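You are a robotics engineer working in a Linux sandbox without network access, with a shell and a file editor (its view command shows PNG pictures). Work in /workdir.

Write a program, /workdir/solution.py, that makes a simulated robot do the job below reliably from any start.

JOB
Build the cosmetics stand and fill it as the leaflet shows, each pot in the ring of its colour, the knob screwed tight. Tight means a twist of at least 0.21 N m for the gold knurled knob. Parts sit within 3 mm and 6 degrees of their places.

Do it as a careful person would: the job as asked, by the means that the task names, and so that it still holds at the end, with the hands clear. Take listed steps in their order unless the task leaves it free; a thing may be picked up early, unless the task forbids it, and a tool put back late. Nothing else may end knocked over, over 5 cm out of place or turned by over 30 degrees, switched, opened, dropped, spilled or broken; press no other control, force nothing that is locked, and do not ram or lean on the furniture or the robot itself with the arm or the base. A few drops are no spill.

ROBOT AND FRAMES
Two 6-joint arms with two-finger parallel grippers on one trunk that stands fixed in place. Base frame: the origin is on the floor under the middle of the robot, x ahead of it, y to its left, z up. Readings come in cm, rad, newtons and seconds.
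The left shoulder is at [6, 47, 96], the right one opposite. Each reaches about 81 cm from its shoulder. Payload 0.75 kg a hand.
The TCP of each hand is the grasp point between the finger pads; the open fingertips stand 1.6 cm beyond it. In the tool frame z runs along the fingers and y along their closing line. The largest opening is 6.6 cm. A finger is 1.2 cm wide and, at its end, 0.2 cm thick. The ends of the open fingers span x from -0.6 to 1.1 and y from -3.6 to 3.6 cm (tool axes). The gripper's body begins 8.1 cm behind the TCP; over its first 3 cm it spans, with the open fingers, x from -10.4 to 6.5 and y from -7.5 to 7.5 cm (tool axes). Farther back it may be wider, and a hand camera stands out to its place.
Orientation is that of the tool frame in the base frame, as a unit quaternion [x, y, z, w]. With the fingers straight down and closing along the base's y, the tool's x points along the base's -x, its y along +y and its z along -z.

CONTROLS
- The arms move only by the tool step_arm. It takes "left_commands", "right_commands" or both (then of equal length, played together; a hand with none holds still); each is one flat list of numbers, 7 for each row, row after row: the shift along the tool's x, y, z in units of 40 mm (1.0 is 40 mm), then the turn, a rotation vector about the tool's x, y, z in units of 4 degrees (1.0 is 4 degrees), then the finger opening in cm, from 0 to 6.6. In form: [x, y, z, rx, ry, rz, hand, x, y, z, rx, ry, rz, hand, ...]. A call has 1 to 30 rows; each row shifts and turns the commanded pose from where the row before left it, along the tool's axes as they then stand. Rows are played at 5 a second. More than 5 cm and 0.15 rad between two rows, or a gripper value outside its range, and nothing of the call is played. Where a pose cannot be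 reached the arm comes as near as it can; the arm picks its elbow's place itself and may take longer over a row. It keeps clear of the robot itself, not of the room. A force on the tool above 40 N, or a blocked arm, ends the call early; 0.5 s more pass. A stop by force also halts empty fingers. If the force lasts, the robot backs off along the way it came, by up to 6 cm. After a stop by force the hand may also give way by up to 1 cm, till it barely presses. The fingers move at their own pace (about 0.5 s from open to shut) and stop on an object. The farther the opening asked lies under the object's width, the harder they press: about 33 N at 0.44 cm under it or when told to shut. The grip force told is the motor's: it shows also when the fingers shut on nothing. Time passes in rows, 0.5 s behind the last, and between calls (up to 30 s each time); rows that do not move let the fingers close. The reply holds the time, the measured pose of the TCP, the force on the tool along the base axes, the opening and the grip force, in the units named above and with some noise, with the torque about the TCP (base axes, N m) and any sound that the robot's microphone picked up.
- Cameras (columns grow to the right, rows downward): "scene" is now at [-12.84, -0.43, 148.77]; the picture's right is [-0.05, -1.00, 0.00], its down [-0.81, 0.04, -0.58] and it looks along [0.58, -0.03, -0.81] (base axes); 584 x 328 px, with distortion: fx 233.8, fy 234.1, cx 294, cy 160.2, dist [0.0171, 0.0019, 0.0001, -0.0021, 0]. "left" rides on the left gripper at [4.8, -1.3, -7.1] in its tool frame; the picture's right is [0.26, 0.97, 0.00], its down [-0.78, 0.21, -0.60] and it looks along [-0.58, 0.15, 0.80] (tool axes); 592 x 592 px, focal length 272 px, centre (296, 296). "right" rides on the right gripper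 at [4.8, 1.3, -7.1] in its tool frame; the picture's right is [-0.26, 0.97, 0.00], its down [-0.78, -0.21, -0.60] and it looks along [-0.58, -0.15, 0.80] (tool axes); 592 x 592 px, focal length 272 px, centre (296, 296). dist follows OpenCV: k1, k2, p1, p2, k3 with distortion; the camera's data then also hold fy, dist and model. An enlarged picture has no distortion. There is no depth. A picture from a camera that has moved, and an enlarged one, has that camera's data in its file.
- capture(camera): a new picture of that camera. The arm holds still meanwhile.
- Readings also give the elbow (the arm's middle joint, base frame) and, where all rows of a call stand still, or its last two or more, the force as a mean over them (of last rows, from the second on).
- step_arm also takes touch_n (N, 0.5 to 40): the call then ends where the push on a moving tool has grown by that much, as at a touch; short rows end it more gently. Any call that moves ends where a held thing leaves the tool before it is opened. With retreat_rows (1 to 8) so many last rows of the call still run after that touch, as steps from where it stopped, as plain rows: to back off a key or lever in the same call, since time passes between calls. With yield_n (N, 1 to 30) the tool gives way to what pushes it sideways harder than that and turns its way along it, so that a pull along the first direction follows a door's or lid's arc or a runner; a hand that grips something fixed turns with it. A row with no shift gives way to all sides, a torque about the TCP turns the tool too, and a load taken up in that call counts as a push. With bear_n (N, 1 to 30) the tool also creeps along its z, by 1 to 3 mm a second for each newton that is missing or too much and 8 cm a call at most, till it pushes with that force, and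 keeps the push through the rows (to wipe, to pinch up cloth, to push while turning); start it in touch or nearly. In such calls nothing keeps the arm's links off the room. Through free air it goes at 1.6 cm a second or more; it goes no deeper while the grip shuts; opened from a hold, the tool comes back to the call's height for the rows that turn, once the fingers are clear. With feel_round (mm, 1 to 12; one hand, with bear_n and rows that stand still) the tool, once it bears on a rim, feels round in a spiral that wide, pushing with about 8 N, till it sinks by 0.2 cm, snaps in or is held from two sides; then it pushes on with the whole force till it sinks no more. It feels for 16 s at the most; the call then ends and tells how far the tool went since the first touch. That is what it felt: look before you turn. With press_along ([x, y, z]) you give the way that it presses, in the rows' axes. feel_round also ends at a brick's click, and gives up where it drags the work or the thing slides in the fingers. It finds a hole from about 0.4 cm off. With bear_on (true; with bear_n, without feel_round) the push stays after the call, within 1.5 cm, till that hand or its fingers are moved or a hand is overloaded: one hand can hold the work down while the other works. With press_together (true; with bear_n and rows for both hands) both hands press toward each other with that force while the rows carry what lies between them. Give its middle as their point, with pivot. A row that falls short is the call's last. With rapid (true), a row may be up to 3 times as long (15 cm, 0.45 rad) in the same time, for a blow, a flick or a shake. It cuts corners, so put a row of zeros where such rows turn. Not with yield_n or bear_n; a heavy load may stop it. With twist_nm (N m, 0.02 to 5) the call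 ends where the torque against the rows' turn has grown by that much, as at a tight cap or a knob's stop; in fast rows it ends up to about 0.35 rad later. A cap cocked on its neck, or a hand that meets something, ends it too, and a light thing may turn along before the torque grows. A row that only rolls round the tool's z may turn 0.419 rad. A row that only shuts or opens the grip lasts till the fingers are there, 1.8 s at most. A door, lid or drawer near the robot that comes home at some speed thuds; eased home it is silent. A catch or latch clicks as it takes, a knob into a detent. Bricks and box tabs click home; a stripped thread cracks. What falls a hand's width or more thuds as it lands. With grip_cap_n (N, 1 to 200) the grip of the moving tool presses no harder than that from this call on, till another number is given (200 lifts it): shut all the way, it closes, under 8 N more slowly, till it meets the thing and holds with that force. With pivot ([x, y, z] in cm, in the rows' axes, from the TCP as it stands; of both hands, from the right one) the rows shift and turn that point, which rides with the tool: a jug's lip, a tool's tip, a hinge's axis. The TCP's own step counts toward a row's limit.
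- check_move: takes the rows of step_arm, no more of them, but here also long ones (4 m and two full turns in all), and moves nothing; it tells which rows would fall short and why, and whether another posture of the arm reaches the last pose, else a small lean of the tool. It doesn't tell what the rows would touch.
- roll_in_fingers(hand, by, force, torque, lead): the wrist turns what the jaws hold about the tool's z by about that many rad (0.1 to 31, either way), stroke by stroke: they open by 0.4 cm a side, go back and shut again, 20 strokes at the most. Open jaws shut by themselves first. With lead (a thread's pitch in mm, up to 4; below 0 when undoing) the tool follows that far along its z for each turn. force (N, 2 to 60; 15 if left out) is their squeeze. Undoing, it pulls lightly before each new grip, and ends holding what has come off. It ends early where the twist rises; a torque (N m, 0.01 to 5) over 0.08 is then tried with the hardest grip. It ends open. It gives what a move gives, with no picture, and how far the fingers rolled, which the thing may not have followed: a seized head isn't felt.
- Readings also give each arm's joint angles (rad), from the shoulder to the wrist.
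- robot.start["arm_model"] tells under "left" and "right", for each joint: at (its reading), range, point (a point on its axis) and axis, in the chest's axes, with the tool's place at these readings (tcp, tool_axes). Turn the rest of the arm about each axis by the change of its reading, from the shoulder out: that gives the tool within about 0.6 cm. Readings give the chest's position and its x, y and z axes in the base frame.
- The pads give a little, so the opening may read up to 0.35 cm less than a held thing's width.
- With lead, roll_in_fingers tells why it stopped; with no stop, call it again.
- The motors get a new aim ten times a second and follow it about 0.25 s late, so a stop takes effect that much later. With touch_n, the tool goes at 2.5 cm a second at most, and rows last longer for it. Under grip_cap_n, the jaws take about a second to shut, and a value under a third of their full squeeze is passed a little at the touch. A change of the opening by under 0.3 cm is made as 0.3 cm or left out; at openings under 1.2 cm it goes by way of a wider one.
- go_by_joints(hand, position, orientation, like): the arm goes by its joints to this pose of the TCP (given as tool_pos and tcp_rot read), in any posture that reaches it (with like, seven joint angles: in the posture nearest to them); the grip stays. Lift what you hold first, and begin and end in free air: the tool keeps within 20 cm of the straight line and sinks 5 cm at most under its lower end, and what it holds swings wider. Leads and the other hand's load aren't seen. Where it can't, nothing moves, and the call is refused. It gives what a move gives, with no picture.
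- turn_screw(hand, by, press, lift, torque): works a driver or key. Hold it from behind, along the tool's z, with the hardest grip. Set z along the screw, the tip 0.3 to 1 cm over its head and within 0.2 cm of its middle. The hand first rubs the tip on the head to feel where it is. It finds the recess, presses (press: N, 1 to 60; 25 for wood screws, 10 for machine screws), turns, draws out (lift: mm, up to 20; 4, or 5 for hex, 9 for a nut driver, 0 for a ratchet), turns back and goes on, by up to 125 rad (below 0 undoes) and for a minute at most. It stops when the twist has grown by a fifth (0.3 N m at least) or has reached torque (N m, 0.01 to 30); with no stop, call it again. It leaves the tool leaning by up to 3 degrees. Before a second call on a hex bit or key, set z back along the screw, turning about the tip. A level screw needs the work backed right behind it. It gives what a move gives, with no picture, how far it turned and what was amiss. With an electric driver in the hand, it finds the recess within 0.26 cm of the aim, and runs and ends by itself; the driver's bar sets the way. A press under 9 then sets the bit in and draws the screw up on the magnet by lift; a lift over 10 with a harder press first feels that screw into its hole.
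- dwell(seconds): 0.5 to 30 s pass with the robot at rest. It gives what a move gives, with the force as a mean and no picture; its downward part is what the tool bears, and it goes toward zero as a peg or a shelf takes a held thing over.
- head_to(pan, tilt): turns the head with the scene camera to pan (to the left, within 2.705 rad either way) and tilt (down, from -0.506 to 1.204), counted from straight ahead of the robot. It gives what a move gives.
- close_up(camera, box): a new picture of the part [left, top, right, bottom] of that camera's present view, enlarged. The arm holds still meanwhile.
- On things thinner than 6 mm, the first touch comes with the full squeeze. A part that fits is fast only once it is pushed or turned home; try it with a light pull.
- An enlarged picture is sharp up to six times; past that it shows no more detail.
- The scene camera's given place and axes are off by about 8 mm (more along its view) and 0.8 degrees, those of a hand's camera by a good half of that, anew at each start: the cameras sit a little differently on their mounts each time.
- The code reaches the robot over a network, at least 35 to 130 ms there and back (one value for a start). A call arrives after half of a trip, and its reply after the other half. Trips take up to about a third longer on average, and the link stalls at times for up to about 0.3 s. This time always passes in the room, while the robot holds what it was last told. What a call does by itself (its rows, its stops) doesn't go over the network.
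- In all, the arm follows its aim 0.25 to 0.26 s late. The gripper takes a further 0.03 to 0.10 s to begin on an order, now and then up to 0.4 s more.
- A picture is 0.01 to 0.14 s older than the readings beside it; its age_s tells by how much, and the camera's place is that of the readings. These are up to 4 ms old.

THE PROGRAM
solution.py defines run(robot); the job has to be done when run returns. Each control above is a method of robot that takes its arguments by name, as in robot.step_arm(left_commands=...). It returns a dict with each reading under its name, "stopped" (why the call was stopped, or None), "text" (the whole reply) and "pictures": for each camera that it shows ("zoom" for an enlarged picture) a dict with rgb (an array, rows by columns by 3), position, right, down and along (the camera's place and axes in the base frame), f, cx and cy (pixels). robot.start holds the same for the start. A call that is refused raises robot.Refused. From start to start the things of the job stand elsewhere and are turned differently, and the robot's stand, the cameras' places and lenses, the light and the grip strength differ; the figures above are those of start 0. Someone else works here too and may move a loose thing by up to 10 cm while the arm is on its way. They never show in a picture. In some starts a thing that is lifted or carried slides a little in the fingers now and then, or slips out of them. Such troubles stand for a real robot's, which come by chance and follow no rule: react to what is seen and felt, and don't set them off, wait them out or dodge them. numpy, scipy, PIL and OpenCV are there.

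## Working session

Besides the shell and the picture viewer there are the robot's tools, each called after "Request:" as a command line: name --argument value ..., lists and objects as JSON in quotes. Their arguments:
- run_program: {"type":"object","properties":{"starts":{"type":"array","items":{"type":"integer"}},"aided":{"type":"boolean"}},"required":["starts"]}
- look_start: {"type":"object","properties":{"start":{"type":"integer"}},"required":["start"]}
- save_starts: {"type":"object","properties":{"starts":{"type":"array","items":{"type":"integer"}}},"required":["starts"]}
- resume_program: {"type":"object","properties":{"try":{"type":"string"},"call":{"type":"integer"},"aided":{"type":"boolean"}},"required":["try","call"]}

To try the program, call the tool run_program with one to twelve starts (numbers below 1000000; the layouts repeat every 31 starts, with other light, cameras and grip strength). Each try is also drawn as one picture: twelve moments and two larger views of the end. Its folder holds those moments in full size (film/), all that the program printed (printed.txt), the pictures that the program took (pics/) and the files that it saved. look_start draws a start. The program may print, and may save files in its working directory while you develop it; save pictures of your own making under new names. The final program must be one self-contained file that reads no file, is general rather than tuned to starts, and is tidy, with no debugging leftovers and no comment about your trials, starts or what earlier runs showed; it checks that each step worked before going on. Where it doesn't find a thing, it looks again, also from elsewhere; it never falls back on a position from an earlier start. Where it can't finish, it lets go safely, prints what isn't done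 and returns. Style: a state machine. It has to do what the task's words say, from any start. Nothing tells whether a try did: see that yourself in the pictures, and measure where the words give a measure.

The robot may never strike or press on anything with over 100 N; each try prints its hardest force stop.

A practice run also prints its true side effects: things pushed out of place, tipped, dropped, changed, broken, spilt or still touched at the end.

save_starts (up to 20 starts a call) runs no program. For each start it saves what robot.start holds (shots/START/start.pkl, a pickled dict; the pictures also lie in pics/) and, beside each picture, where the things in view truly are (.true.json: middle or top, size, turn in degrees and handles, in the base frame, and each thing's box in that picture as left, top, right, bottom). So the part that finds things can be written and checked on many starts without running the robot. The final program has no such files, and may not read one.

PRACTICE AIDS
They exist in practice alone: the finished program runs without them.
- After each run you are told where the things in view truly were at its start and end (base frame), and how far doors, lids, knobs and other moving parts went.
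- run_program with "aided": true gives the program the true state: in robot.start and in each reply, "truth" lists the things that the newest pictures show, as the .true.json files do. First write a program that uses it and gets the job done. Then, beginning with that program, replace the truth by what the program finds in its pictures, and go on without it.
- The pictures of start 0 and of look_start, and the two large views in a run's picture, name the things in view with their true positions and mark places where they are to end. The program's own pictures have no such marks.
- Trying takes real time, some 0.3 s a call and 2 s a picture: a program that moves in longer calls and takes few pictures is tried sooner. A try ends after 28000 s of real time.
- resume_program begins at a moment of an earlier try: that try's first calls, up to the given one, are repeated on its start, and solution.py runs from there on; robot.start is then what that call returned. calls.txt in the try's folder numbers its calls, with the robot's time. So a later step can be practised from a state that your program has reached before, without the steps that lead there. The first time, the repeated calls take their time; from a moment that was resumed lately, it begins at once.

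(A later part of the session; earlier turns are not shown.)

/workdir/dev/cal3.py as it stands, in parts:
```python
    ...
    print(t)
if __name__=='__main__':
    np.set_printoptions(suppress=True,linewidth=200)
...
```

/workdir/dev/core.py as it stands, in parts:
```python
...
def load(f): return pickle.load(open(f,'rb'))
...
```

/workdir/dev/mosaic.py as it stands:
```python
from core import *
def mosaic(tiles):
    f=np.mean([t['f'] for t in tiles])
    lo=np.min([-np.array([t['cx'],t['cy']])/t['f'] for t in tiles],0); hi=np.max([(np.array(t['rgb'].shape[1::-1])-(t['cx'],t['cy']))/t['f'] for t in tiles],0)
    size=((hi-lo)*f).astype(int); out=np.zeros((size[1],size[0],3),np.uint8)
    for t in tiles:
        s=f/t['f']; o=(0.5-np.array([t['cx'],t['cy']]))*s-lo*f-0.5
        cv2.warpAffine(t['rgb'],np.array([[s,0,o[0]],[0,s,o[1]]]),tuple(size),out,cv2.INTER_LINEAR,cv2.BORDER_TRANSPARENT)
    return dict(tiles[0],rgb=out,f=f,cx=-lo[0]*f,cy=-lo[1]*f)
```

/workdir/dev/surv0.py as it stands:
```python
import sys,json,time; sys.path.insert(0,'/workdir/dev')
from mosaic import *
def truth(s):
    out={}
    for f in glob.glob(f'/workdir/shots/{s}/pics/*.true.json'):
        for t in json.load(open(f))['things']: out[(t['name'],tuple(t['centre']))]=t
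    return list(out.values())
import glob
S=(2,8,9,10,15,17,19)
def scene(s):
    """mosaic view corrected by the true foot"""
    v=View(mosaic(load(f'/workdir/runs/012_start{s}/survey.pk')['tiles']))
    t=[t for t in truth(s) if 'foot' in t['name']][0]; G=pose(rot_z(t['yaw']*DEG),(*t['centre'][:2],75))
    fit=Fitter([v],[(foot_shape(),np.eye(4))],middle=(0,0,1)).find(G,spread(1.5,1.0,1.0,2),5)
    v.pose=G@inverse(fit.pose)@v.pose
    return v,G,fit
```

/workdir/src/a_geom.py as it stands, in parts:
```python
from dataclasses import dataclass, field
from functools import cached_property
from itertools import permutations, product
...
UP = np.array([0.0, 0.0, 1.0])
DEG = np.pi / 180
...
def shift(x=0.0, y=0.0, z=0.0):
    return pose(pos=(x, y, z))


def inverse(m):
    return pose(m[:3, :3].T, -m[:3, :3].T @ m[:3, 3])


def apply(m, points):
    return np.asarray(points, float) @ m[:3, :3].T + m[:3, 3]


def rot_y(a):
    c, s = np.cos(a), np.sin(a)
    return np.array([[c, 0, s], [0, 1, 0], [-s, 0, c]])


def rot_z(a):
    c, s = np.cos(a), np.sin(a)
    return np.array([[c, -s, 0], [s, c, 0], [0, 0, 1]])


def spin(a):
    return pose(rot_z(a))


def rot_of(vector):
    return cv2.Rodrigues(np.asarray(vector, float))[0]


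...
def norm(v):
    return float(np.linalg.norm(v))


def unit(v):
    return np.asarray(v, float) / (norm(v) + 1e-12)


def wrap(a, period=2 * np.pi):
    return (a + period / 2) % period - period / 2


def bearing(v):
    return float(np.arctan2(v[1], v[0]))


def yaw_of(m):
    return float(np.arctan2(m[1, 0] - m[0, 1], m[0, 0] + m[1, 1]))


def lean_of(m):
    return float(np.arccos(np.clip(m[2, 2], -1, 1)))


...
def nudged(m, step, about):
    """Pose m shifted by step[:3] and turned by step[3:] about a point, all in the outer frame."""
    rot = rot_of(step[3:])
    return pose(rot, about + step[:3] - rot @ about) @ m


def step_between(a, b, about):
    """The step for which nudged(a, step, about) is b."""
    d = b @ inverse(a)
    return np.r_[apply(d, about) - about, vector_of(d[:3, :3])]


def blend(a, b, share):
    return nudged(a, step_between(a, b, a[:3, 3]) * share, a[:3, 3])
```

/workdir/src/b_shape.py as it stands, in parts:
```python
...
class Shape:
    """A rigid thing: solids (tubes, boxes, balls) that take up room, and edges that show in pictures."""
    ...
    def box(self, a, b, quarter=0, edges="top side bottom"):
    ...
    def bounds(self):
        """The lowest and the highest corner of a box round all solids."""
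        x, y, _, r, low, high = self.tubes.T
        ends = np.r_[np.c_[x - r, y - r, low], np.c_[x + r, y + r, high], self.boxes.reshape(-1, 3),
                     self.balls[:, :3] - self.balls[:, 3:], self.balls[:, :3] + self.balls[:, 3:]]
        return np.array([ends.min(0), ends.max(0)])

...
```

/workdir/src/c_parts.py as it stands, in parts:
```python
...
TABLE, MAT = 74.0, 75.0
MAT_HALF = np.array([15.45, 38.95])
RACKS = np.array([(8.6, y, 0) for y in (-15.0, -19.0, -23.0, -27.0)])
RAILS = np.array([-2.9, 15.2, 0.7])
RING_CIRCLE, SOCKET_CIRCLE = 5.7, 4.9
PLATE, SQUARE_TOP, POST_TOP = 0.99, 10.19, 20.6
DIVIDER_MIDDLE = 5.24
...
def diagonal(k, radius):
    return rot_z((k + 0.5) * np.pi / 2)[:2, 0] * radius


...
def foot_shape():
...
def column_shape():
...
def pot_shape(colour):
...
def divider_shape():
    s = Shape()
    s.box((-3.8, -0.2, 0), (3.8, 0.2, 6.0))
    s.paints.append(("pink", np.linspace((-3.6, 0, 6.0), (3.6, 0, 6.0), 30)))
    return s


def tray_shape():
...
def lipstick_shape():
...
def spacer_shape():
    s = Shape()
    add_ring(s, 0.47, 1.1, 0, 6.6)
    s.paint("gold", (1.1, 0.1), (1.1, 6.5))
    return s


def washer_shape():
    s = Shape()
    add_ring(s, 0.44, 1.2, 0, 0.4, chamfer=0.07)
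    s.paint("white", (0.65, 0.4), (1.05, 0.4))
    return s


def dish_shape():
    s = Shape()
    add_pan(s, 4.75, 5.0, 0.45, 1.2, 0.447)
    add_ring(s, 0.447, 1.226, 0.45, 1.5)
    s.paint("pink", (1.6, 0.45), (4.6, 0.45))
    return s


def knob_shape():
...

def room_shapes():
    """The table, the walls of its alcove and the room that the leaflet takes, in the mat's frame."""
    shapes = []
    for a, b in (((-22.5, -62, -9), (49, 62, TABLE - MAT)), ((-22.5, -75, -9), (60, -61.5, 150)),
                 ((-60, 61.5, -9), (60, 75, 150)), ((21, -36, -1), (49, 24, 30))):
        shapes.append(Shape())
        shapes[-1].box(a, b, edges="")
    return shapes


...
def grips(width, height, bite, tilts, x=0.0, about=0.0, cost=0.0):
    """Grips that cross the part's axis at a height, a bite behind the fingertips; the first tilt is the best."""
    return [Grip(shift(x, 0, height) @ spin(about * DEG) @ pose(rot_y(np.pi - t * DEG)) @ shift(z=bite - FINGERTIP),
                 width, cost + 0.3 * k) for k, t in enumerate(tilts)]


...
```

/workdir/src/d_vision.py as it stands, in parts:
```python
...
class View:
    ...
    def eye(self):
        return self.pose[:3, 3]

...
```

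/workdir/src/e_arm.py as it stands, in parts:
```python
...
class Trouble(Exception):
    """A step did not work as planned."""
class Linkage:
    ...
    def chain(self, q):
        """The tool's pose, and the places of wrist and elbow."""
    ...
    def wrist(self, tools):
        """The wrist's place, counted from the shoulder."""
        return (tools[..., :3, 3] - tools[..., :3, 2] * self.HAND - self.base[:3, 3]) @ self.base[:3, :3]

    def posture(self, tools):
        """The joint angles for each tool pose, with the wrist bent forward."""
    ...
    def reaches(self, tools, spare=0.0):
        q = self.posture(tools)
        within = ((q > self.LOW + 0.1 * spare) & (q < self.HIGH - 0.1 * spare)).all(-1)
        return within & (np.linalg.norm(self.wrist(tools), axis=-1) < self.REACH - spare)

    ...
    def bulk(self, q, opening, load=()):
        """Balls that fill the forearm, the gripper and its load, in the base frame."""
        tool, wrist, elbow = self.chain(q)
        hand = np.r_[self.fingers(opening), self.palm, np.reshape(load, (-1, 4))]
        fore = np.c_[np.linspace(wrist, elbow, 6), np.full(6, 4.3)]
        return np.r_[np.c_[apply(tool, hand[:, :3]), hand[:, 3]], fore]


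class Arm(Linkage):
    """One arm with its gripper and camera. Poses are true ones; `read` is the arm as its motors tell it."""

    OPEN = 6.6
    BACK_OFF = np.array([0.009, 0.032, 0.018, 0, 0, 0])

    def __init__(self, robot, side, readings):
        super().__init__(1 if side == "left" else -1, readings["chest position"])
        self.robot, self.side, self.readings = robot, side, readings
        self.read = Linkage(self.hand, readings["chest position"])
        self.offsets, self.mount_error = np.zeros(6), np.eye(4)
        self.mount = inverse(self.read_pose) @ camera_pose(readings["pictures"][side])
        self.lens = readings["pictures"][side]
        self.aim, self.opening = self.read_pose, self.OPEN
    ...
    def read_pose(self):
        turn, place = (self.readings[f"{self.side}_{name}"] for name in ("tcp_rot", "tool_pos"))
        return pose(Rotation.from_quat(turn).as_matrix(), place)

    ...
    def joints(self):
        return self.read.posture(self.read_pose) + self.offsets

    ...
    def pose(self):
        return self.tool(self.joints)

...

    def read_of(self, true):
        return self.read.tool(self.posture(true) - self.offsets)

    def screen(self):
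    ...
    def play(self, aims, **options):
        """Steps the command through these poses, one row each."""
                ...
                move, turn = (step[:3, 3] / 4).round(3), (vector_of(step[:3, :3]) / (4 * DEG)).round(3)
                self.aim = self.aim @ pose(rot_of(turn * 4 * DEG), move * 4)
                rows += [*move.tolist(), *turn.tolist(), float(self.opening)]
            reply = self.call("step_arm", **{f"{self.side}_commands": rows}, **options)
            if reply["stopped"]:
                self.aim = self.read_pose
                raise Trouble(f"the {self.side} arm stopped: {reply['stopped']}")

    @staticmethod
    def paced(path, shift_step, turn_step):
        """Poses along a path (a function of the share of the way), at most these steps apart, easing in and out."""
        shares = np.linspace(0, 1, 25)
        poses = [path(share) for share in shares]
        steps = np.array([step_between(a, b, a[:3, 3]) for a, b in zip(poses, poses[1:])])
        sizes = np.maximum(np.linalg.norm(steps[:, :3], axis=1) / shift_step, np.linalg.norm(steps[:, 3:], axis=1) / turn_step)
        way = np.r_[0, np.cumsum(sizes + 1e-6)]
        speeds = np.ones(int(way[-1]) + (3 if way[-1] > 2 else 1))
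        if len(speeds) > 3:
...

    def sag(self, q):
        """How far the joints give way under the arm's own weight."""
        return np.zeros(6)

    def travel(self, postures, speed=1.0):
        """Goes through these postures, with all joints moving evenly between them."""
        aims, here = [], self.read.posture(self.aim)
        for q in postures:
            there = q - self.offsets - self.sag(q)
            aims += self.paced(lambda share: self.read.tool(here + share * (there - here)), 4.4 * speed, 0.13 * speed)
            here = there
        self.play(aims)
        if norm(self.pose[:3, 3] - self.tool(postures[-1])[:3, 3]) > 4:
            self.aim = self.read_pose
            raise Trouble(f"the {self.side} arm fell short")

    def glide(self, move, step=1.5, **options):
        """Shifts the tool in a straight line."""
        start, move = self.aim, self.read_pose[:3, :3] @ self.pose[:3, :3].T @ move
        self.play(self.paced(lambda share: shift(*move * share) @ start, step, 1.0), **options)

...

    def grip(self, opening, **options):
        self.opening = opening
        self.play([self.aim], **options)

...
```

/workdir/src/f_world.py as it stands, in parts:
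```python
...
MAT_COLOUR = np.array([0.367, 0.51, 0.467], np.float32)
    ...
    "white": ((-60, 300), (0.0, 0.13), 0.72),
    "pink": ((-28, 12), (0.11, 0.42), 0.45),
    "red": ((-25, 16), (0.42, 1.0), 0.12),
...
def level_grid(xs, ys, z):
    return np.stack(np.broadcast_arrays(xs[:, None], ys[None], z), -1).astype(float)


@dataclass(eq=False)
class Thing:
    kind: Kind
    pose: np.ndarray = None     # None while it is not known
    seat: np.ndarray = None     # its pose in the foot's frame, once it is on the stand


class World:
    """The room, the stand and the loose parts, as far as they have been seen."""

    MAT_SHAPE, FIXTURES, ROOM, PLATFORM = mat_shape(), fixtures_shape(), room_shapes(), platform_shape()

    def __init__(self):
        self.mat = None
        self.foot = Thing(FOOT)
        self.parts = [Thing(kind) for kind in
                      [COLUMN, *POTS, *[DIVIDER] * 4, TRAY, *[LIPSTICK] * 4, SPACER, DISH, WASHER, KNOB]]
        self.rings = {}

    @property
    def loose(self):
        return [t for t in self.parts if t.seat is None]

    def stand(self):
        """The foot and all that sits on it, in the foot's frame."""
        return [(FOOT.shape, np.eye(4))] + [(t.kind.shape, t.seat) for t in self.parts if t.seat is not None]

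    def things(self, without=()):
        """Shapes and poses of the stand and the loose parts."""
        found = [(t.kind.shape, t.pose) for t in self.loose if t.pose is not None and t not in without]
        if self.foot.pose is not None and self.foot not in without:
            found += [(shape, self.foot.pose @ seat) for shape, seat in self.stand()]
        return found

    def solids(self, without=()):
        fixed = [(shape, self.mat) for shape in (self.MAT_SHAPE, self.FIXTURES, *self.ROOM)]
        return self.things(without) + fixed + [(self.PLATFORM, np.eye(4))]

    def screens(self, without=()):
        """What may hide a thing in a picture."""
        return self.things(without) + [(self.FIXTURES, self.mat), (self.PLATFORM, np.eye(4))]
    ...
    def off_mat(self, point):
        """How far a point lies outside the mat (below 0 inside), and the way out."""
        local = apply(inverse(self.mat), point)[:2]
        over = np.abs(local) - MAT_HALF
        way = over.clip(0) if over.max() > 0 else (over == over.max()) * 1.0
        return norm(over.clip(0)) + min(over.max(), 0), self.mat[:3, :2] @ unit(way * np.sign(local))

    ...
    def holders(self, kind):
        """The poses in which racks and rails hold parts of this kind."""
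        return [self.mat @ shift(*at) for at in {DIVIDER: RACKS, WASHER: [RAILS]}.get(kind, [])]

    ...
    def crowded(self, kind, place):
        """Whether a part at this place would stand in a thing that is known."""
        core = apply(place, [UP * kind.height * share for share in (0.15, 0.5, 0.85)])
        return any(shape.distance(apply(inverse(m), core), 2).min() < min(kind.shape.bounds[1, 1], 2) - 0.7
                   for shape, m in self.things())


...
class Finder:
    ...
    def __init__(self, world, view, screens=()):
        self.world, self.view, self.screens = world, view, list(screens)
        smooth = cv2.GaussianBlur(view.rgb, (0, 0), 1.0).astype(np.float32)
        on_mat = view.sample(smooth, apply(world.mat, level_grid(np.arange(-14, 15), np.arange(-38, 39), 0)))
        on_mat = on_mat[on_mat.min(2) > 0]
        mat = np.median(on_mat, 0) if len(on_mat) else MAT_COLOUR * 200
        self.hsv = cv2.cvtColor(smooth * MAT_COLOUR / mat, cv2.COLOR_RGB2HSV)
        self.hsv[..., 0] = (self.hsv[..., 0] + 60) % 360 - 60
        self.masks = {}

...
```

```bash
cd /workdir && python3 - <<'E'
import re
def sub(f,a,b,n=1):
    s=open(f).read(); assert a in s,(f,a); open(f,'w').write(s.replace(a,b) if n==0 else s.replace(a,b,n))
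sub('src/a_geom.py','from dataclasses import dataclass, field\n','from copy import copy\nfrom dataclasses import dataclass\nfrom enum import Enum, auto\n')
sub('src/a_geom.py','''def blend(a, b, share):
    return nudged(a, step_between(a, b, a[:3, 3]) * share, a[:3, 3])
''','''def blend(a, b, share):
    return nudged(a, step_between(a, b, a[:3, 3]) * share, a[:3, 3])


def apart(a, b):
    """The distance and the angle between two poses."""
    step = step_between(a, b, a[:3, 3])
    return norm(step[:3]), norm(step[3:])
''')
f='src/c_parts.py'
sub(f,'RAILS = np.array([-2.9, 15.2, 0.7])','RAILS = np.array([-2.2, 16.0, 0.7])')
sub(f,'''np.linspace((-3.6, 0, 6.0), (3.6, 0, 6.0), 30)))''','''np.array(list(product(np.linspace(-3.3, 3.3, 7), (-0.2, 0.2), (3.5, 4.5, 5.5, 6.0))))))''')
s=open(f).read()
i=s.index('@dataclass(eq=False)\nclass Kind:')
s=s[:i]+'''@dataclass(eq=False)
class Kind:
    name: str
    shape: Shape
    folds: int            # turns about its axis that leave it the same; 0 for a round part
    colour: str
    patch: tuple          # the height and the radius of what has that colour
    level: float          # the height of its seat on the stand
    mouths: list          # for each guide on its way down to the seat: where on its x axis it enters, and how high
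    grips: list
    can_lie: bool = False
    play: tuple = (0.07, 0.07, 0.2)   # how near the hand has to bring it over a guide

    @property
    def radius(self):
        return float(self.shape.bounds[1, 0])

    @property
    def height(self):
        return float(self.shape.bounds[1, 2])

    @property
    def middle(self):
        return UP * min(self.height / 2, self.patch[0])

    @property
    def turns(self):
        return TURNS[::len(TURNS) // (self.folds or len(TURNS))]

    @property
    def depth(self):
        """How far it goes down from the first guide to its seat."""
        return self.mouths[0][1] - self.level

    @cached_property
    def outline(self):
        """Some points all over it."""
        return self.shape.marks[::max(len(self.shape.marks) // 110, 1), :3]

    def turned_like(self, place, other):
        """A pose that is the same as place to this part, turned about its axis to be nearest to another."""
        turn = yaw_of(inverse(place) @ other)
        return place @ spin(turn - wrap(turn, 2 * np.pi / self.folds) if self.folds else turn)


TURNS = np.array([spin(a * DEG) for a in range(0, 360, 15)])
LYING = (55, 62, 75, 90, -90, 110, -110, 125, -125)
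ROUND_POST, SQUARE_POST = (0, POST_TOP), (0, SQUARE_TOP)
FOOT = Kind("foot", foot_shape(), 4, "white", (1.0, 8.0), 0, [],
            grips(0.8, 19.2, 1.3, (30, 15, 45, 0, 58)) + grips(0.8, 20.1, 0.55, (20, 0, 35, 50), cost=2))
COLUMN = Kind("column", column_shape(), 4, "white", (7.0, 1.6), PLATE, [ROUND_POST, SQUARE_POST],
              grips(3.98, 5.5, 1.6, (57, 65, 73)) + grips(3.68, 5.5, 1.9, (57, 65, 73), about=45, cost=1.5)
              + grips(3.98, 5.5, 1.2, (30, 45) + LYING, cost=3), True)
POTS = [Kind(f"{colour} pot", pot_shape(colour), 0, colour, (3.8, 1.9), PLATE, [(0, 1.59)],
             grips(4.0, 3.2, 1.2, (30, 20, 42, 10, 52)) + grips(4.0, 2.7, 0.8, LYING, cost=2), True)
        for colour in ("blue", "purple", "green", "yellow")]
DIVIDER = Kind("divider", divider_shape(), 2, "pink", (6.0, 1.0), PLATE, [(-3.5, 7.99), (3.5, 2.08)],
               grips(0.4, 4.9, 1.4, (40, 50, 32, 60), x=-1.8), play=(0.07, 0.025, 0.2))
TRAY = Kind("tray", tray_shape(), 4, "white", (0.5, 6.0), 7.99, [ROUND_POST, SQUARE_POST],
            grips(2.6, 1.95, 0.9, (35, 42, 28, 50)))
LIPSTICK = Kind("lipstick", lipstick_shape(), 0, "red", (4.9, 1.6), 8.44, [(0, 10.04)],
                grips(2.0, 5.8, 1.3, (35, 25, 45, 12, 55, 65)) + grips(2.0, 5.2, 0.45, LYING, cost=2), True)
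SPACER = Kind("spacer", spacer_shape(), 0, "gold", (3.3, 1.8), 10.59, [ROUND_POST],
              grips(2.2, 5.5, 1.3, (35, 45, 25, 55, 65, 75)) + grips(2.2, 5.0, 0.5, LYING, cost=2), True)
DISH = Kind("dish", dish_shape(), 0, "pink", (0.6, 4.5), 17.19, [ROUND_POST], grips(2.45, 1.4, 0.45, (28, 20, 36, 45, 52)))
WASHER = Kind("washer", washer_shape(), 0, "white", (0.4, 1.1), 18.69, [ROUND_POST],
              grips(2.4, 0.3, 0.3, (20, 10, 30, 40)))
KNOB = Kind("knob", knob_shape(), 0, "gold", (1.8, 1.4), 19.09, [ROUND_POST],
            grips(2.9, 1.6, 0.9, (0,)) + grips(2.9, 1.6, 0.7, (30, 42, 52), cost=1))
LEAFLET = [[COLUMN], POTS, [DIVIDER] * 4, [TRAY], [LIPSTICK] * 4, [SPACER], [DISH], [WASHER], [KNOB]]
'''
open(f,'w').write(s)

f='src/e_arm.py'
sub(f,'''    BACK_OFF = np.array([0.009, 0.032, 0.018, 0, 0, 0])
''','''    SAG = np.array([0, 0.015, 0.010, 0, 0, 0])
    BACK_OFF = np.array([0.009, 0.032, 0.018, 0, 0, 0])
    SLACK = 1.0           # how far the command has to rise before a hand that came down follows
''')
sub(f,'''    def read_of(self, true):
        return self.read.tool(self.posture(true) - self.offsets)
''','''    def aim_for(self, true):
        """The command for a true pose, if the joints give way as they do now."""
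        return self.read.tool(self.posture(true) - self.joints + self.read.posture(self.aim))

    def as_read(self, move):
        return self.read_pose[:3, :3] @ self.pose[:3, :3].T @ move
''')
sub(f,'''    def sag(self, q):
        """How far the joints give way under the arm's own weight."""
        return np.zeros(6)

''','')
sub(f,'self.sag(q)','self.SAG')
s=open(f).read()
i=s.index('    def glide('); j=s.index('    def grip(')
s=s[:i]+'''    def glide(self, *moves, step=1.5):
        """Shifts the tool along straight lines."""
        aims = [self.aim]
        for move in map(self.as_read, moves):
            start = aims[-1]
            aims += self.paced(lambda share: shift(*move * share) @ start, step, 1.0)
        self.play(aims[1:])

    def steer(self, target, step=2.0):
        """Moves and turns the tool in a straight line to a pose."""
        start = self.pose
        self.play(self.paced(lambda share: self.aim_for(blend(start, target, share)), step, 0.04 * step))

    def settle(self, frame, target, play, onward=-UP, rounds=6):
        """Brings a frame that rides with the tool to a target pose, and tells whether it is within the play.

        The joints stick, so each try comes from the same side, the one from which the tool is to go onward.
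        """
        swing = self.posture(shift(*onward) @ self.pose)[0] - self.joints[0]
        back_off = self.BACK_OFF * (-1 if swing < -1e-3 else 1, 1, 1, 1, 1, 1)
        for done in range(rounds + 1):
            here = self.pose @ frame
            miss = step_between(here, target, here[:3, 3])
            square = norm(miss[3:]) < 0.6 * DEG or done > 2
            near = norm(miss[:3] @ target[:3, :3] / play) < 1
            if done == rounds or done and square and near:
                return near
            if square:
                aim = shift(*self.as_read(miss[:3]) * (0.75 if done > 1 else 1)) @ self.aim
            else:
                aim = self.aim_for(target @ inverse(frame))
            q = self.read.posture(aim)
            back = shift(*self.read.chain(q - back_off)[1] - self.read.chain(q)[1]) @ aim
            start = self.aim
            away = self.paced(lambda share: blend(start, back, share), 2.0, 0.08)
            self.play([*(away if len(away) > 1 else [blend(start, back, 0.5), back]), blend(back, aim, 0.5), aim])

'''+s[j:]
open(f,'w').write(s)

f='src/f_world.py'
sub(f,'''"pink": ((-28, 12), (0.11, 0.42), 0.45),''','''"pink": ((-30, 12), (0.09, 0.42), 0.35),''')
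sub(f,'''        self.hsv = cv2.cvtColor(smooth * MAT_COLOUR / mat, cv2.COLOR_RGB2HSV)
''','''        gain = MAT_COLOUR / mat
        self.hsv = cv2.cvtColor(np.minimum(smooth * gain, 255 * gain.min()), cv2.COLOR_RGB2HSV)
''')
sub(f,'''        self.parts = [Thing(kind) for kind in
                      [COLUMN, *POTS, *[DIVIDER] * 4, TRAY, *[LIPSTICK] * 4, SPACER, DISH, WASHER, KNOB]]
        self.rings = {}
''','''        self.steps = [[Thing(kind) for kind in step] for step in LEAFLET]
        self.parts = sum(self.steps, [])
        self.rings = {}

    def with_foot_at(self, place):
        world = copy(self)
        world.foot = Thing(FOOT, place)
        return world

    def due(self):
        """The parts that the leaflet's first unfinished step still needs."""
        return next(filter(None, ([t for t in step if t.seat is None] for step in self.steps)), [])

    def seated(self, kind):
        return [t.seat for t in self.parts if t.kind is kind and t.seat is not None]

    def seats(self, kind):
        """The free seats for a part of this kind, in the foot's frame."""
        if kind in POTS:
            seats = [shift(*diagonal(self.rings[kind.colour], RING_CIRCLE), kind.level)]
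        elif kind is LIPSTICK:
            seats = [shift(*apply(self.seated(TRAY)[0], (*diagonal(k, SOCKET_CIRCLE), 0))[:2], kind.level) for k in range(4)]
        elif kind is DIVIDER:
            seats = []
            for turn in DIVIDER_TURNS:
                groove, lugs = apply(self.seated(COLUMN)[0] @ turn, (1.65, 0, 7)), apply(turn, (8.7, 0, 0))
                way = unit((lugs - groove) * (1, 1, 0))
                seats.append(pose(rot_z(bearing(way)), lugs - way * (8.7 - DIVIDER_MIDDLE) + UP * kind.level))
        else:
            seats = [shift(z=kind.level)]
        return [s for s in seats if all(norm((s - taken)[:3, 3]) > 1 for taken in self.seated(kind))]
'''.replace('DIVIDER_TURNS','FOOT.turns'))
E
cat > src/h_plan.py <<'E'


# ------------------------------------------------------------------ planning

@dataclass(eq=False)
class Visit:
    """How an arm takes a part up from a pose, or leaves it there."""
    arm: Arm
    grip: Grip
    place: np.ndarray     # the part's pose, turned about its axis to suit the grip
    rise: float           # the loaded hand goes this far straight up from there, or comes down by it
    back: np.ndarray      # the empty hand goes this way from there, or comes by it
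    opening: float
    cost: float

    @property
    def tool(self):
        return self.place @ self.grip.tool


@dataclass(eq=False)
class Move:
    """A thing's way from one pose to another in one grip: onto the stand, or else onto the mat."""
    thing: Thing
    pick: Visit
    put: Visit
    onto_stand: bool

    @property
    def cost(self):
        return self.pick.grip.cost + self.pick.cost + self.put.cost


def cheapest(options):
    return min(filter(None, options), key=lambda option: option.cost, default=None)


def line(tool, move):
    """Poses along a straight shift, some 2 cm apart."""
    return np.array([shift(*part) @ tool for part in np.linspace(0 * move, move, int(norm(move) / 2) + 2)])


class Planner:
    """Finds grips, moves and routes in the world as it is known."""

    LEAST_GAP, GOOD_GAP, ROUTE_GAP = 0.2, 0.75, 1.5
    APPROACH, GATE, LIFT = 7.0, 2.2, 4.0

    def __init__(self, world, arms):
        self.world, self.arms, self.picks = world, arms, {}

    def solids(self, arm, world, *without):
        parked = [(Shape(other.bulk(other.park, Arm.OPEN)), np.eye(4)) for other in self.arms if other is not arm]
        return world.solids(without) + parked

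    @staticmethod
    def gap(arm, postures, opening, solids, load=()):
        return World.clearance(np.concatenate([arm.bulk(q, opening, load) for q in postures]), solids)

    @staticmethod
    def strain(arm, tools):
        """How awkward each tool pose is: far out, with a twisted wrist or with one finger under the other."""
        q, span = arm.posture(tools), np.linalg.norm(arm.wrist(tools), axis=-1)
        cost = 0.2 * (span - 54).clip(0) + np.abs(q) @ (0, 0, 0, 0.5, 0, 0.3) + 10 * np.abs(tools[..., 2, 1])
        return np.where(arm.reaches(tools, 0.5), cost, np.inf)

    def way_in(self, arm, grip, place, rise, solids, body, loaded):
        """The best way for the empty hand to a part (its body) and away, given the gap that the loaded hand has."""
        tool, options = place @ grip.tool, []
        for back, room in product((-tool[:3, 2], UP), (1.6, 0.8)):
            opening, tools = min(grip.width + room, Arm.OPEN), line(tool, back * self.APPROACH)
            if arm.reaches(tools).all():
                gap = min(loaded, self.gap(arm, arm.posture(tools), opening, solids + body))
                if gap > self.LEAST_GAP:
                    cost = 4 * max(self.GOOD_GAP - gap, 0)
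                    options.append(Visit(arm, grip, place, rise, back * self.APPROACH, opening, cost))
                if gap > min(self.GOOD_GAP, loaded - 0.02):
                    break
        return cheapest(options)

    def visit(self, world, arm, thing, grip, place, rise):
        """The best way for an arm to hold a part at a place with this grip, or None."""
        places, best, solids = place @ thing.kind.turns, None, self.solids(arm, world, thing)
        tools = places @ grip.tool
        strains = np.maximum(self.strain(arm, tools), self.strain(arm, shift(z=rise) @ tools))
        for k in np.argsort(strains):
            if strains[k] >= (best.cost - 0.2 if best else np.inf):
                break
            loaded = self.gap(arm, arm.posture(line(tools[k], UP * rise)), grip.width, solids)
            if loaded > self.LEAST_GAP:
                option = self.way_in(arm, grip, places[k], rise, solids, [(thing.kind.shape, places[k])], loaded)
                if option:
                    option.cost += strains[k]
                    best = cheapest([best, option])
        return best

    def pick(self, arm, thing, grip):
        if (arm, thing, grip) not in self.picks:
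            local = inverse(self.world.foot.pose) @ thing.pose
            on_stand = norm(local[:2, 3]) < FOOT.radius - 1
            rise = max(thing.kind.mouths[0][1] + self.GATE - local[2, 3], self.LIFT) if on_stand else self.LIFT
            self.picks[arm, thing, grip] = self.visit(self.world, arm, thing, grip, thing.pose, rise)
        return self.picks[arm, thing, grip]

    def put(self, world, arm, thing, grip, seat):
        """The best way to a seat on the stand; the knob needs an upright tool to be turned."""
        if thing.kind is KNOB and lean_of(grip.tool) < 172 * DEG:
            return None
        return self.visit(world, arm, thing, grip, world.foot.pose @ seat, thing.kind.depth + self.GATE)

    def move(self, thing, put, onto_stand):
        """The best move of a thing, given what finds the way to its goal for an arm and a grip."""
        best = None
        for grip, arm in product(thing.kind.grips, self.arms):
            if not best or grip.cost < best.cost - 1:
                pick = self.pick(arm, thing, grip)
                goal = pick and put(arm, grip)
                if goal:
                    best = cheapest([best, Move(thing, pick, goal, onto_stand)])
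        return best

    def onto_stand(self, things, world=None):
        """For each free seat that can be served, the best move of one of the things to it."""
        world, moves = world or self.world, []
        for kind in dict.fromkeys(thing.kind for thing in things):
            alike = [thing for thing in things if thing.kind is kind]
            for seat in world.seats(kind):
                put = cache(lambda arm, grip: self.put(world, arm, alike[0], grip, seat))
                moves.append(cheapest(self.move(thing, put, True) for thing in alike))
        return list(filter(None, moves))

    # ---- moving the stand

    def distances(self, spots):
        return np.array([np.linalg.norm((spots - arm.base[:3, 3])[:, :2], axis=1) for arm in self.arms])

    def stand_spots(self):
        """Of the places to which the stand can go straight: the best for both arms, and the best for each."""
        here, world = self.world.foot.pose[:3, 3], self.world
        grid = level_grid(np.arange(-7.5, 7.6, 1.5), np.arange(-30, 30.1, 1.5), 0).reshape(-1, 3)
        spots = np.r_[[here], apply(world.mat, grid)]
        points = (world.clutter() - here)[:, :2]
        ways = (spots - here)[:, None, :2]
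        along = ((points * ways).sum(2) / ((ways ** 2).sum(2) + 1e-9)).clip(0, 1)
        gaps = np.linalg.norm(points - along[..., None] * ways, axis=2)
        spots = spots[(gaps > np.minimum(FOOT.radius + 1.5, np.linalg.norm(points, axis=1) - 0.05)).all(1)]
        far = self.distances(spots)
        way = 0.05 * np.linalg.norm(spots - here, axis=1)
        return [spots[np.argmin(cost + way)] for cost in (far.max(0), *np.abs(far - 48))]

    def haul(self, goal):
        """A move of the stand by its post to a pose, or else part of the way there."""
        foot = self.world.foot
        body = [(shape, foot.pose @ seat) for shape, seat in self.world.stand()]
        for share in (1, 0.7, 0.5, 0.3):
            path = np.array([blend(foot.pose, goal, share * part) for part in np.linspace(0, 1, 7)])
            options = []
            for grip, arm in product(FOOT.grips, self.arms):
                tools = shift(z=1.0) @ path[:, None] @ TURNS @ grip.tool
                smooth = np.abs(np.diff(arm.posture(tools), axis=0)).max((0, 2)) < 1
                strains = np.where(smooth, self.strain(arm, tools).max(0), np.inf)
                options += [(grip.cost + strains[k], arm, grip, k) for k in np.argsort(strains)[:2] if strains[k] < np.inf]
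            for _, arm, grip, k in sorted(options, key=lambda option: option[0]):
                solids, places = self.solids(arm, self.world, foot), path @ TURNS[k]
                loaded = self.gap(arm, arm.posture(places @ grip.tool), grip.width, solids)
                pick = self.way_in(arm, grip, places[0], 0, solids, body, loaded)
                there = self.world.with_foot_at(path[-1]).things(self.world.loose)
                put = pick and self.way_in(arm, grip, places[-1], 0, solids, there, loaded)
                if put:
                    return Move(foot, pick, put, False)
        return None

    def nearer(self):
        """A move of the stand to where both arms reach it better, if there is such a place."""
        here, spot = self.world.foot.pose, self.stand_spots()[0]
        now, then = self.distances(np.array([here[:3, 3], spot])).max(0)
        return self.haul(pose(here[:3, :3], spot)) if then < now - 3 else None

    def other_stand(self, worth, turns):
        """A move of the stand toward the pose at which the world is worth the most, if it is worth anything."""
        here, options = self.world.foot.pose, []
        spots = np.unique([here[:3, 3], *self.stand_spots()], axis=0)
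        for spot, turn in product(spots, turns):
            goal = pose(rot_z(turn) @ here[:3, :3], spot)
            distance, angle = apart(here, goal)
            value = worth(self.world.with_foot_at(goal)) if distance + angle > 0.1 else 0
            if value > 0:
                options.append((0.3 * angle + 0.01 * distance - value, goal))
        return next(filter(None, (self.haul(goal) for _, goal in sorted(options, key=lambda option: option[0]))), None)

    # ---- setting a part down elsewhere

    def rests(self, thing):
        """Free poses on the mat, well within an arm's reach, upright or lying with the top toward that arm."""
        world, kind = self.world, thing.kind
        edge = MAT_HALF - max(kind.radius, kind.height / 2) - 1
        grid = level_grid(np.linspace(-edge[0], edge[0], 9), np.linspace(-edge[1], edge[1], 25), 0)
        spots = apply(world.mat, grid.reshape(-1, 3))
        points = np.r_[world.clutter(thing), apply(world.foot.pose, FOOT.outline)]
        room = np.linalg.norm((spots[:, None] - points)[..., :2], axis=2).min(1) - kind.radius
        room = np.minimum(room, np.linalg.norm(spots - world.foot.pose[:3, 3], axis=1) - FOOT.radius - kind.radius)
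        far, upright, lying = self.distances(spots), [], []
        for arm, distance in zip(self.arms, far):
            for cost in (np.abs(distance - 48), np.maximum(distance + 12, far.max(0))):
                cost = np.where(room > 3, cost - 2 * room.clip(max=7), np.inf)
                for _ in range(2):
                    k = cost.argmin()
                    if cost[k] < np.inf:
                        upright += [pose(rot_z(a), spots[k]) for a in ([0, 0.5, 1.0] if kind.folds else [0])]
                        rot = rot_z(bearing(arm.base[:3, 3] - spots[k])) @ rot_y(np.pi / 2)
                        lying.append(pose(rot, spots[k] + UP * kind.radius - rot @ kind.middle))
                    cost[np.linalg.norm(spots - spots[k], axis=1) < 6] = np.inf
        return upright + (lying if lean_of(thing.pose) > 1 else [])

    def aside(self, thing, helps):
        """A move of a thing to a place on the mat from which it helps, as judged by a planner that sees it there."""
        start = thing.pose
        for rest in self.rests(thing):
            move = self.move(thing, lambda arm, grip: self.visit(self.world, arm, thing, grip, rest, self.LIFT), False)
            if move:
                thing.pose = rest
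                helped = helps(Planner(self.world, self.arms))
                thing.pose = start
                if helped:
                    return move
        return None

    # ---- what to do next

    def can_pick(self, thing):
        return any(self.pick(arm, thing, grip) for grip, arm in product(thing.kind.grips, self.arms))

    def can_put(self, thing, world):
        return any(self.put(world, arm, thing, grip, seat)
                   for seat, grip, arm in product(world.seats(thing.kind), thing.kind.grips[:4], self.arms))

    def next_moves(self, things):
        """Moves that bring one of the things nearer to its seat, the better ones first; None for those that fail."""
        if not any(t.seat is not None for t in self.world.parts):
            yield self.nearer()
        yield cheapest(self.onto_stand(things))
        free = [thing for thing in things if self.can_pick(thing)]
        standing = [thing for thing in free if lean_of(thing.pose) < 1]
        turns = np.arange(-150, 181, 30) * DEG if things[0].kind.folds or len(self.world.steps[0]) else [0]
        if standing:
            yield self.other_stand(lambda world: sum(1 - 0.08 * move.cost for move in self.onto_stand(standing, world)), turns)
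        for thing in free:
            if thing not in standing:
                yield self.aside(thing, lambda then: lean_of(thing.pose) < 1 or then.onto_stand([thing]))
            if self.can_put(thing, self.world):
                yield self.aside(thing, lambda then: then.onto_stand([thing]))
            else:
                yield self.other_stand(lambda world: self.can_put(thing, world), turns)
        for thing in things:
            others = [t for t in self.world.loose if t is not thing and t.pose is not None]
            for other in sorted(others, key=lambda t: apart(t.pose, thing.pose)[0])[:3]:
                yield self.aside(other, lambda then: then.can_pick(thing) and thing not in free or then.onto_stand([thing]))

    # ---- routes

    def route(self, arm, goal, opening, load=(), without=()):
        """Postures that take an arm to a posture: up from its place, over the loose parts and down again."""
        solids = self.solids(arm, self.world, *without)
        above = solids + [(World.LAYER, self.world.mat)]

        def length(*postures):
            return np.linalg.norm(np.diff(postures, axis=0) * (60, 60, 40, 20, 25, 15), axis=1).sum()

        def gap(a, b, among):
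            return self.gap(arm, np.linspace(a, b, int(length(a, b) / 2.5) + 2), opening, among, load)

        def ways_up(q):
            tool, least, found = arm.tool(q), min(gap(q, q, solids) - 0.2, self.ROUTE_GAP), []
            inward = unit((arm.base - tool)[:3, 3] * (1, 1, 0))
            for back, up in product((0, 3, 8), (0, 4, 8, 13, 19, 26)):
                raised = shift(*UP * up + inward * back) @ tool
                p = arm.posture(raised)
                if (up == 0 == back or arm.reaches(raised)) and gap(p, p, above) > self.ROUTE_GAP:
                    found.append((p, cache(lambda p=p: gap(q, p, solids) > least)))
            return found

        start = arm.joints
        routes = [(a, *via, b, goal, free_a, free_b) for (a, free_a), (b, free_b) in product(ways_up(start), ways_up(goal))
                  for via in ([], [arm.park])]
        for *postures, free_a, free_b in sorted(routes, key=lambda r: length(start, *r[:-2])):
            over = zip(postures[:-2], postures[1:-1])
            if free_a() and free_b() and all(gap(a, b, above) > self.ROUTE_GAP for a, b in over):
                return [q for q, before in zip(postures, [start] + postures) if length(before, q) > 0.1] or [goal]
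        raise Trouble(f"there is no free way for the {arm.side} arm")
E
python3 - <<'E'
def sub(f,a,b,n=1):
    s=open(f).read(); assert a in s,(f,a); open(f,'w').write(s.replace(a,b,n))
sub('/workdir/src/a_geom.py','import cached_property','import cache, cached_property')
f='/workdir/src/f_world.py'
sub(f,'''room_shapes(), platform_shape()
''','''room_shapes(), platform_shape()
    LAYER = block((-26, -62, -9), (49, 62, 7.5))      # the room in which loose parts may stand
''')
sub(f,'''    @staticmethod
    def clearance(''','''    def clutter(self, *without):
        """Points all over the loose parts, the racks and the rails."""
        corners = [corner for box in self.FIXTURES.boxes for corner in product(*box.T)]
        return np.concatenate([apply(self.mat, corners)] + [apply(t.pose, t.kind.outline) for t in self.loose
                                                            if t.pose is not None and t not in without])

    @staticmethod
    def clearance(''')
f='/workdir/src/c_parts.py'
s=open(f).read()
i=s.index('def room_shapes'); j=s.index('@dataclass(eq=False)\nclass Grip')
s=s[:i]+'''def block(a, b):
    s = Shape()
    s.box(a, b, edges="")
    return s


def room_shapes():
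    """The table, the walls of its alcove and the room that the leaflet takes, in the mat's frame."""
    return [block((-22.5, -62, -9), (49, 62, TABLE - MAT)), block((-22.5, -75, -9), (60, -61.5, 150)),
            block((-60, 61.5, -9), (60, 75, 150)), block((21, -36, -1), (49, 24, 30))]


def platform_shape():
    """The robot's own platform, in the base frame."""
    return block((-30, -60, 70), (17.5, 60, 83))


'''+s[j:]
open(f,'w').write(s)
E
python3 --version; cat dev/layouts.py | head -40
```

```text
Python 3.13.15
import json,numpy as np,glob
SH={'L':np.array([6,47]),'R':np.array([6,-47])}
for s in range(20):
    th={}
    al=[]
    for t in json.load(open(f'shots/{s}/pics/000_scene.true.json'))['things']: al.append(t)
    f=[t for t in al if 'foot' in t['name']]
    out='%2d'%s
    def d(t): 
        c=np.array(t['centre'][:2]); return '(%2.0f,%3.0f|%2.0f/%2.0f%s)'%(*c,np.linalg.norm(c-SH['L']),np.linalg.norm(c-SH['R']),'' if t['tilt']<3 else ' t%d'%t['tilt'])
    for key in ('foot','column','spacer','yellow','tray','dish','knob'):
        ts=[t for t in al if key in t['name']]
        out+=' '+key[:3]+(d(ts[0]) if ts else '-')
    out+=' far:'+' '.join(t['name'].split()[-1][:3]+d(t) for t in al if ('lipstick'==t['name'].split()[-1] or 'pot' in t['name']) and (t['tilt']>3 or np.linalg.norm(np.array(t['centre'][:2])-SH['R'])>60) and 'yellow' not in t['name'])
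    dv=[np.linalg.norm(np.array(t['centre'][:2])-SH['R']) for t in al if 'divider' in t['name']]
    out+=' div %d'%max(dv)
    print(out)
```

```bash
cd /workdir && wc -l src/* && python3 -c "
import sys; sys.path.insert(0,'dev')
from core import *
print(Planner, World().due()[0].kind.name)"; ls shots/0 shots/0/pics; python3 -c "
import json; d=json.load(open('/workdir/shots/2/pics/000_scene.true.json')); print([t for t in d['things'] if t['tilt']>3][:3]); print(d.keys())"
```

```text
  111 src/a_geom.py
  130 src/b_shape.py
  256 src/c_parts.py
  241 src/d_vision.py
  274 src/e_arm.py
  270 src/f_world.py
   58 src/g_cal.py
  289 src/h_plan.py
 1629 total
<class 'core.Planner'> column
shots/0:
pics
start.pkl

shots/0/pics:
000_left.json
000_left.png
000_left.true.json
000_right.json
000_right.png
000_right.true.json
000_scene.json
000_scene.png
000_scene.true.json
[{'name': 'small green pot', 'centre': [26.3, -29.6, 76.0], 'size': [4.0, 4.0, 4.2], 'yaw': -93.0, 'tilt': 90, 'foot_top_z': [73.3, 78.7], 'box': [351, 218, 365, 234]}, {'name': 'small yellow pot', 'centre': [28.9, -1.5, 76.6], 'size': [4.0, 4.0, 4.2], 'yaw': -176.0, 'tilt': 17, 'foot_top_z': [73.9, 79.2], 'box': [269, 224, 282, 239]}, {'name': 'red lipstick', 'centre': [54.3, -37.2, 75.0], 'size': [2.0, 2.0, 7.2], 'yaw': 178.0, 'tilt': 90, 'foot_top_z': [73.8, 76.2], 'box': [342, 163, 360, 170]}]
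dict_keys(['time_s', 'things'])
```

```bash
cd /workdir && cat > dev/sim.py <<'E'
"""offline planner test on the true layouts"""
from surv0 import *
def world_of(s,rng):
    T=truth(s); W=World()
    def named(n): 
        out=[]
        for t in T:
            if (t['name'].endswith(n) or n=='tray' and n in t['name']) and all(norm(np.subtract(t['centre'],o['centre']))>.5 for o in out): out.append(t)
        return out
    dv=sorted(named('divider'),key=lambda t:-t['centre'][1]); a=(dv[0]['yaw']*DEG+np.pi/2)%np.pi-np.pi/2
    a=bearing(np.subtract(dv[0]['centre'],dv[-1]['centre']))-np.pi/2
    W.mat=pose(rot_z(a),np.r_[dv[0]['centre'][:2],75]-rot_z(a)@RACKS[0])
    f=named('foot')[0]; W.foot.pose=pose(rot_z(f['yaw']*DEG),(*f['centre'][:2],75))
    W.rings=dict(zip([p.colour for p in POTS],rng.permutation(4)))
    for kind in dict.fromkeys(t.kind for t in W.parts):
        ths=[t for t in W.parts if t.kind is kind]; tr=named(kind.name)
        for k,th in enumerate(ths):
            if kind is DIVIDER: th.pose=W.holders(kind)[k]; continue
            if k<len(tr):
                t=tr[k]; c=np.array(t['centre'])
                if t['tilt']>60: rot=rot_z(t['yaw']*DEG)@rot_y(t['tilt']*DEG)
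                elif t['tilt']>2: rot=rot_of(np.cross(UP,W.off_mat(c)[1])*t['tilt']*DEG)@rot_z(t['yaw']*DEG)
                else: rot=rot_z(t['yaw']*DEG)
                th.pose=pose(rot,c-rot[:,2]*kind.height/2)
            elif kind is WASHER: th.pose=W.holders(kind)[0]
            else:
                at={DISH:(-11,35,0),KNOB:(-13,10,0),TRAY:(12,33,0),COLUMN:(-12,-11,0),SPACER:(2,-12,0)}.get(kind,(0,-35,0))
                th.pose=W.mat@shift(*at)
                while W.crowded(kind,th.pose) and False: th.pose=shift(y=1)@th.pose
    return W
class FakeArm(Arm):
    joints=None
def arms_of(s):
    rd=load(f'/workdir/shots/{s}/start.pkl'); A=[FakeArm(None,side,rd) for side in('left','right')]
    for a in A: a.joints=a.park
    return A
def describe(m):
    g=m.pick.grip; t=round(180-lean_of(g.tool)/DEG)
    if m.thing.kind is FOOT:
        return 'HAUL%s(%.0f,%.0f %+.0f)'%(m.pick.arm.side[0],*m.put.place[:2,3],wrap(yaw_of(m.put.place)-yaw_of(m.pick.place))/DEG)
    return '%s%s:%s%d/%.1f'%('' if m.onto_stand else 'ASIDE-',m.thing.kind.name[:3],m.pick.arm.side[0],t,m.cost)
def go(W,A,arm,tool,opening,load=(),without=()):
    r=Planner(W,A).route(arm,arm.posture(tool),opening,load,without); arm.joints=r[-1]; return r
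def sim(s,W=None):
    rng=np.random.default_rng(s); W=W or world_of(s,rng); A=arms_of(s); out=[]; t0=time.time(); tr=0
    while W.due() and len(out)<45:
        t=time.time(); m=next(filter(None,Planner(W,A).next_moves(W.due())),None); t=time.time()-t
        if not m: out.append('STUCK '+str([(t.kind.name,t.pose[:3,3].round(0).tolist(),round(lean_of(t.pose)/DEG)) for t in W.due()])); break
        out.append(describe(m)+('[%.0fs]'%t if t>4 else '')); arm=m.pick.arm; th=m.thing; t=time.time()
        try:
            go(W,A,arm,shift(*m.pick.back)@m.pick.tool,m.pick.opening)
            if th is W.foot: W.foot.pose=m.put.place@inverse(m.pick.place)@W.foot.pose
            else:
                arm.joints=arm.posture(shift(z=m.pick.rise)@m.pick.tool)
                load=np.c_[apply(inverse(m.pick.grip.tool),th.kind.outline),np.full(len(th.kind.outline),.2)]
                go(W,A,arm,shift(z=m.put.rise)@m.put.tool,m.pick.grip.width,load,[th])
                th.pose=m.put.place
                if m.onto_stand: th.seat=min(W.seats(th.kind),key=lambda x:apart(W.foot.pose@x,m.put.place)[0])
            arm.joints=arm.posture(shift(*m.put.back)@m.put.tool); go(W,A,arm,arm.tool(arm.park),6.6)
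        except Trouble as e:
            out.append('TROUBLE '+str(e)); break
        tr+=time.time()-t
    print(s,'%.0fs(route %.0f)'%(time.time()-t0,tr),len(out),' '.join(out),flush=True)
    return W
if __name__=='__main__':
    for s in sys.argv[1:]: sim(int(s))
E
timeout 550 python3 dev/sim.py 0 3
```

```text
0 16s(route 4) 19 col:r65/3.8 yel:r30/0.1 blu:r42/3.5 HAULl(44,-1 -90) pur:r30/1.1 gre:r30/1.7 div:r32/2.0 div:r32/3.8 ASIDE-lip:r25/0.4 HAULr(44,-1 -105) div:r32/1.9 HAULr(44,-1 -60) div:r40/1.9 tra:l35/3.9 lip:r35/0.8 lip:r35/1.1 lip:r35/1.2 lip:r25/4.2 TROUBLE there is no free way for the right arm
3 45s(route 7) 22 HAULr(36,1 +0) col:r57/2.4 blu:r30/1.5 pur:r30/2.0 yel:r42/2.5 HAULr(29,-5 +0)[8s] gre:r20/3.4 div:r32/2.5 HAULl(33,7 +120) div:r40/2.1 div:r32/3.1 ASIDE-lip:r25/1.6 HAULl(33,7 +90) div:r32/3.1 tra:l28/4.0 lip:l35/0.5 lip:r35/1.0 lip:r35/1.2 lip:r35/1.3 spa:l35/1.3 dis:l20/4.6 STUCK [('washer', [34.0, 22.0, 76.0], 0)]
```

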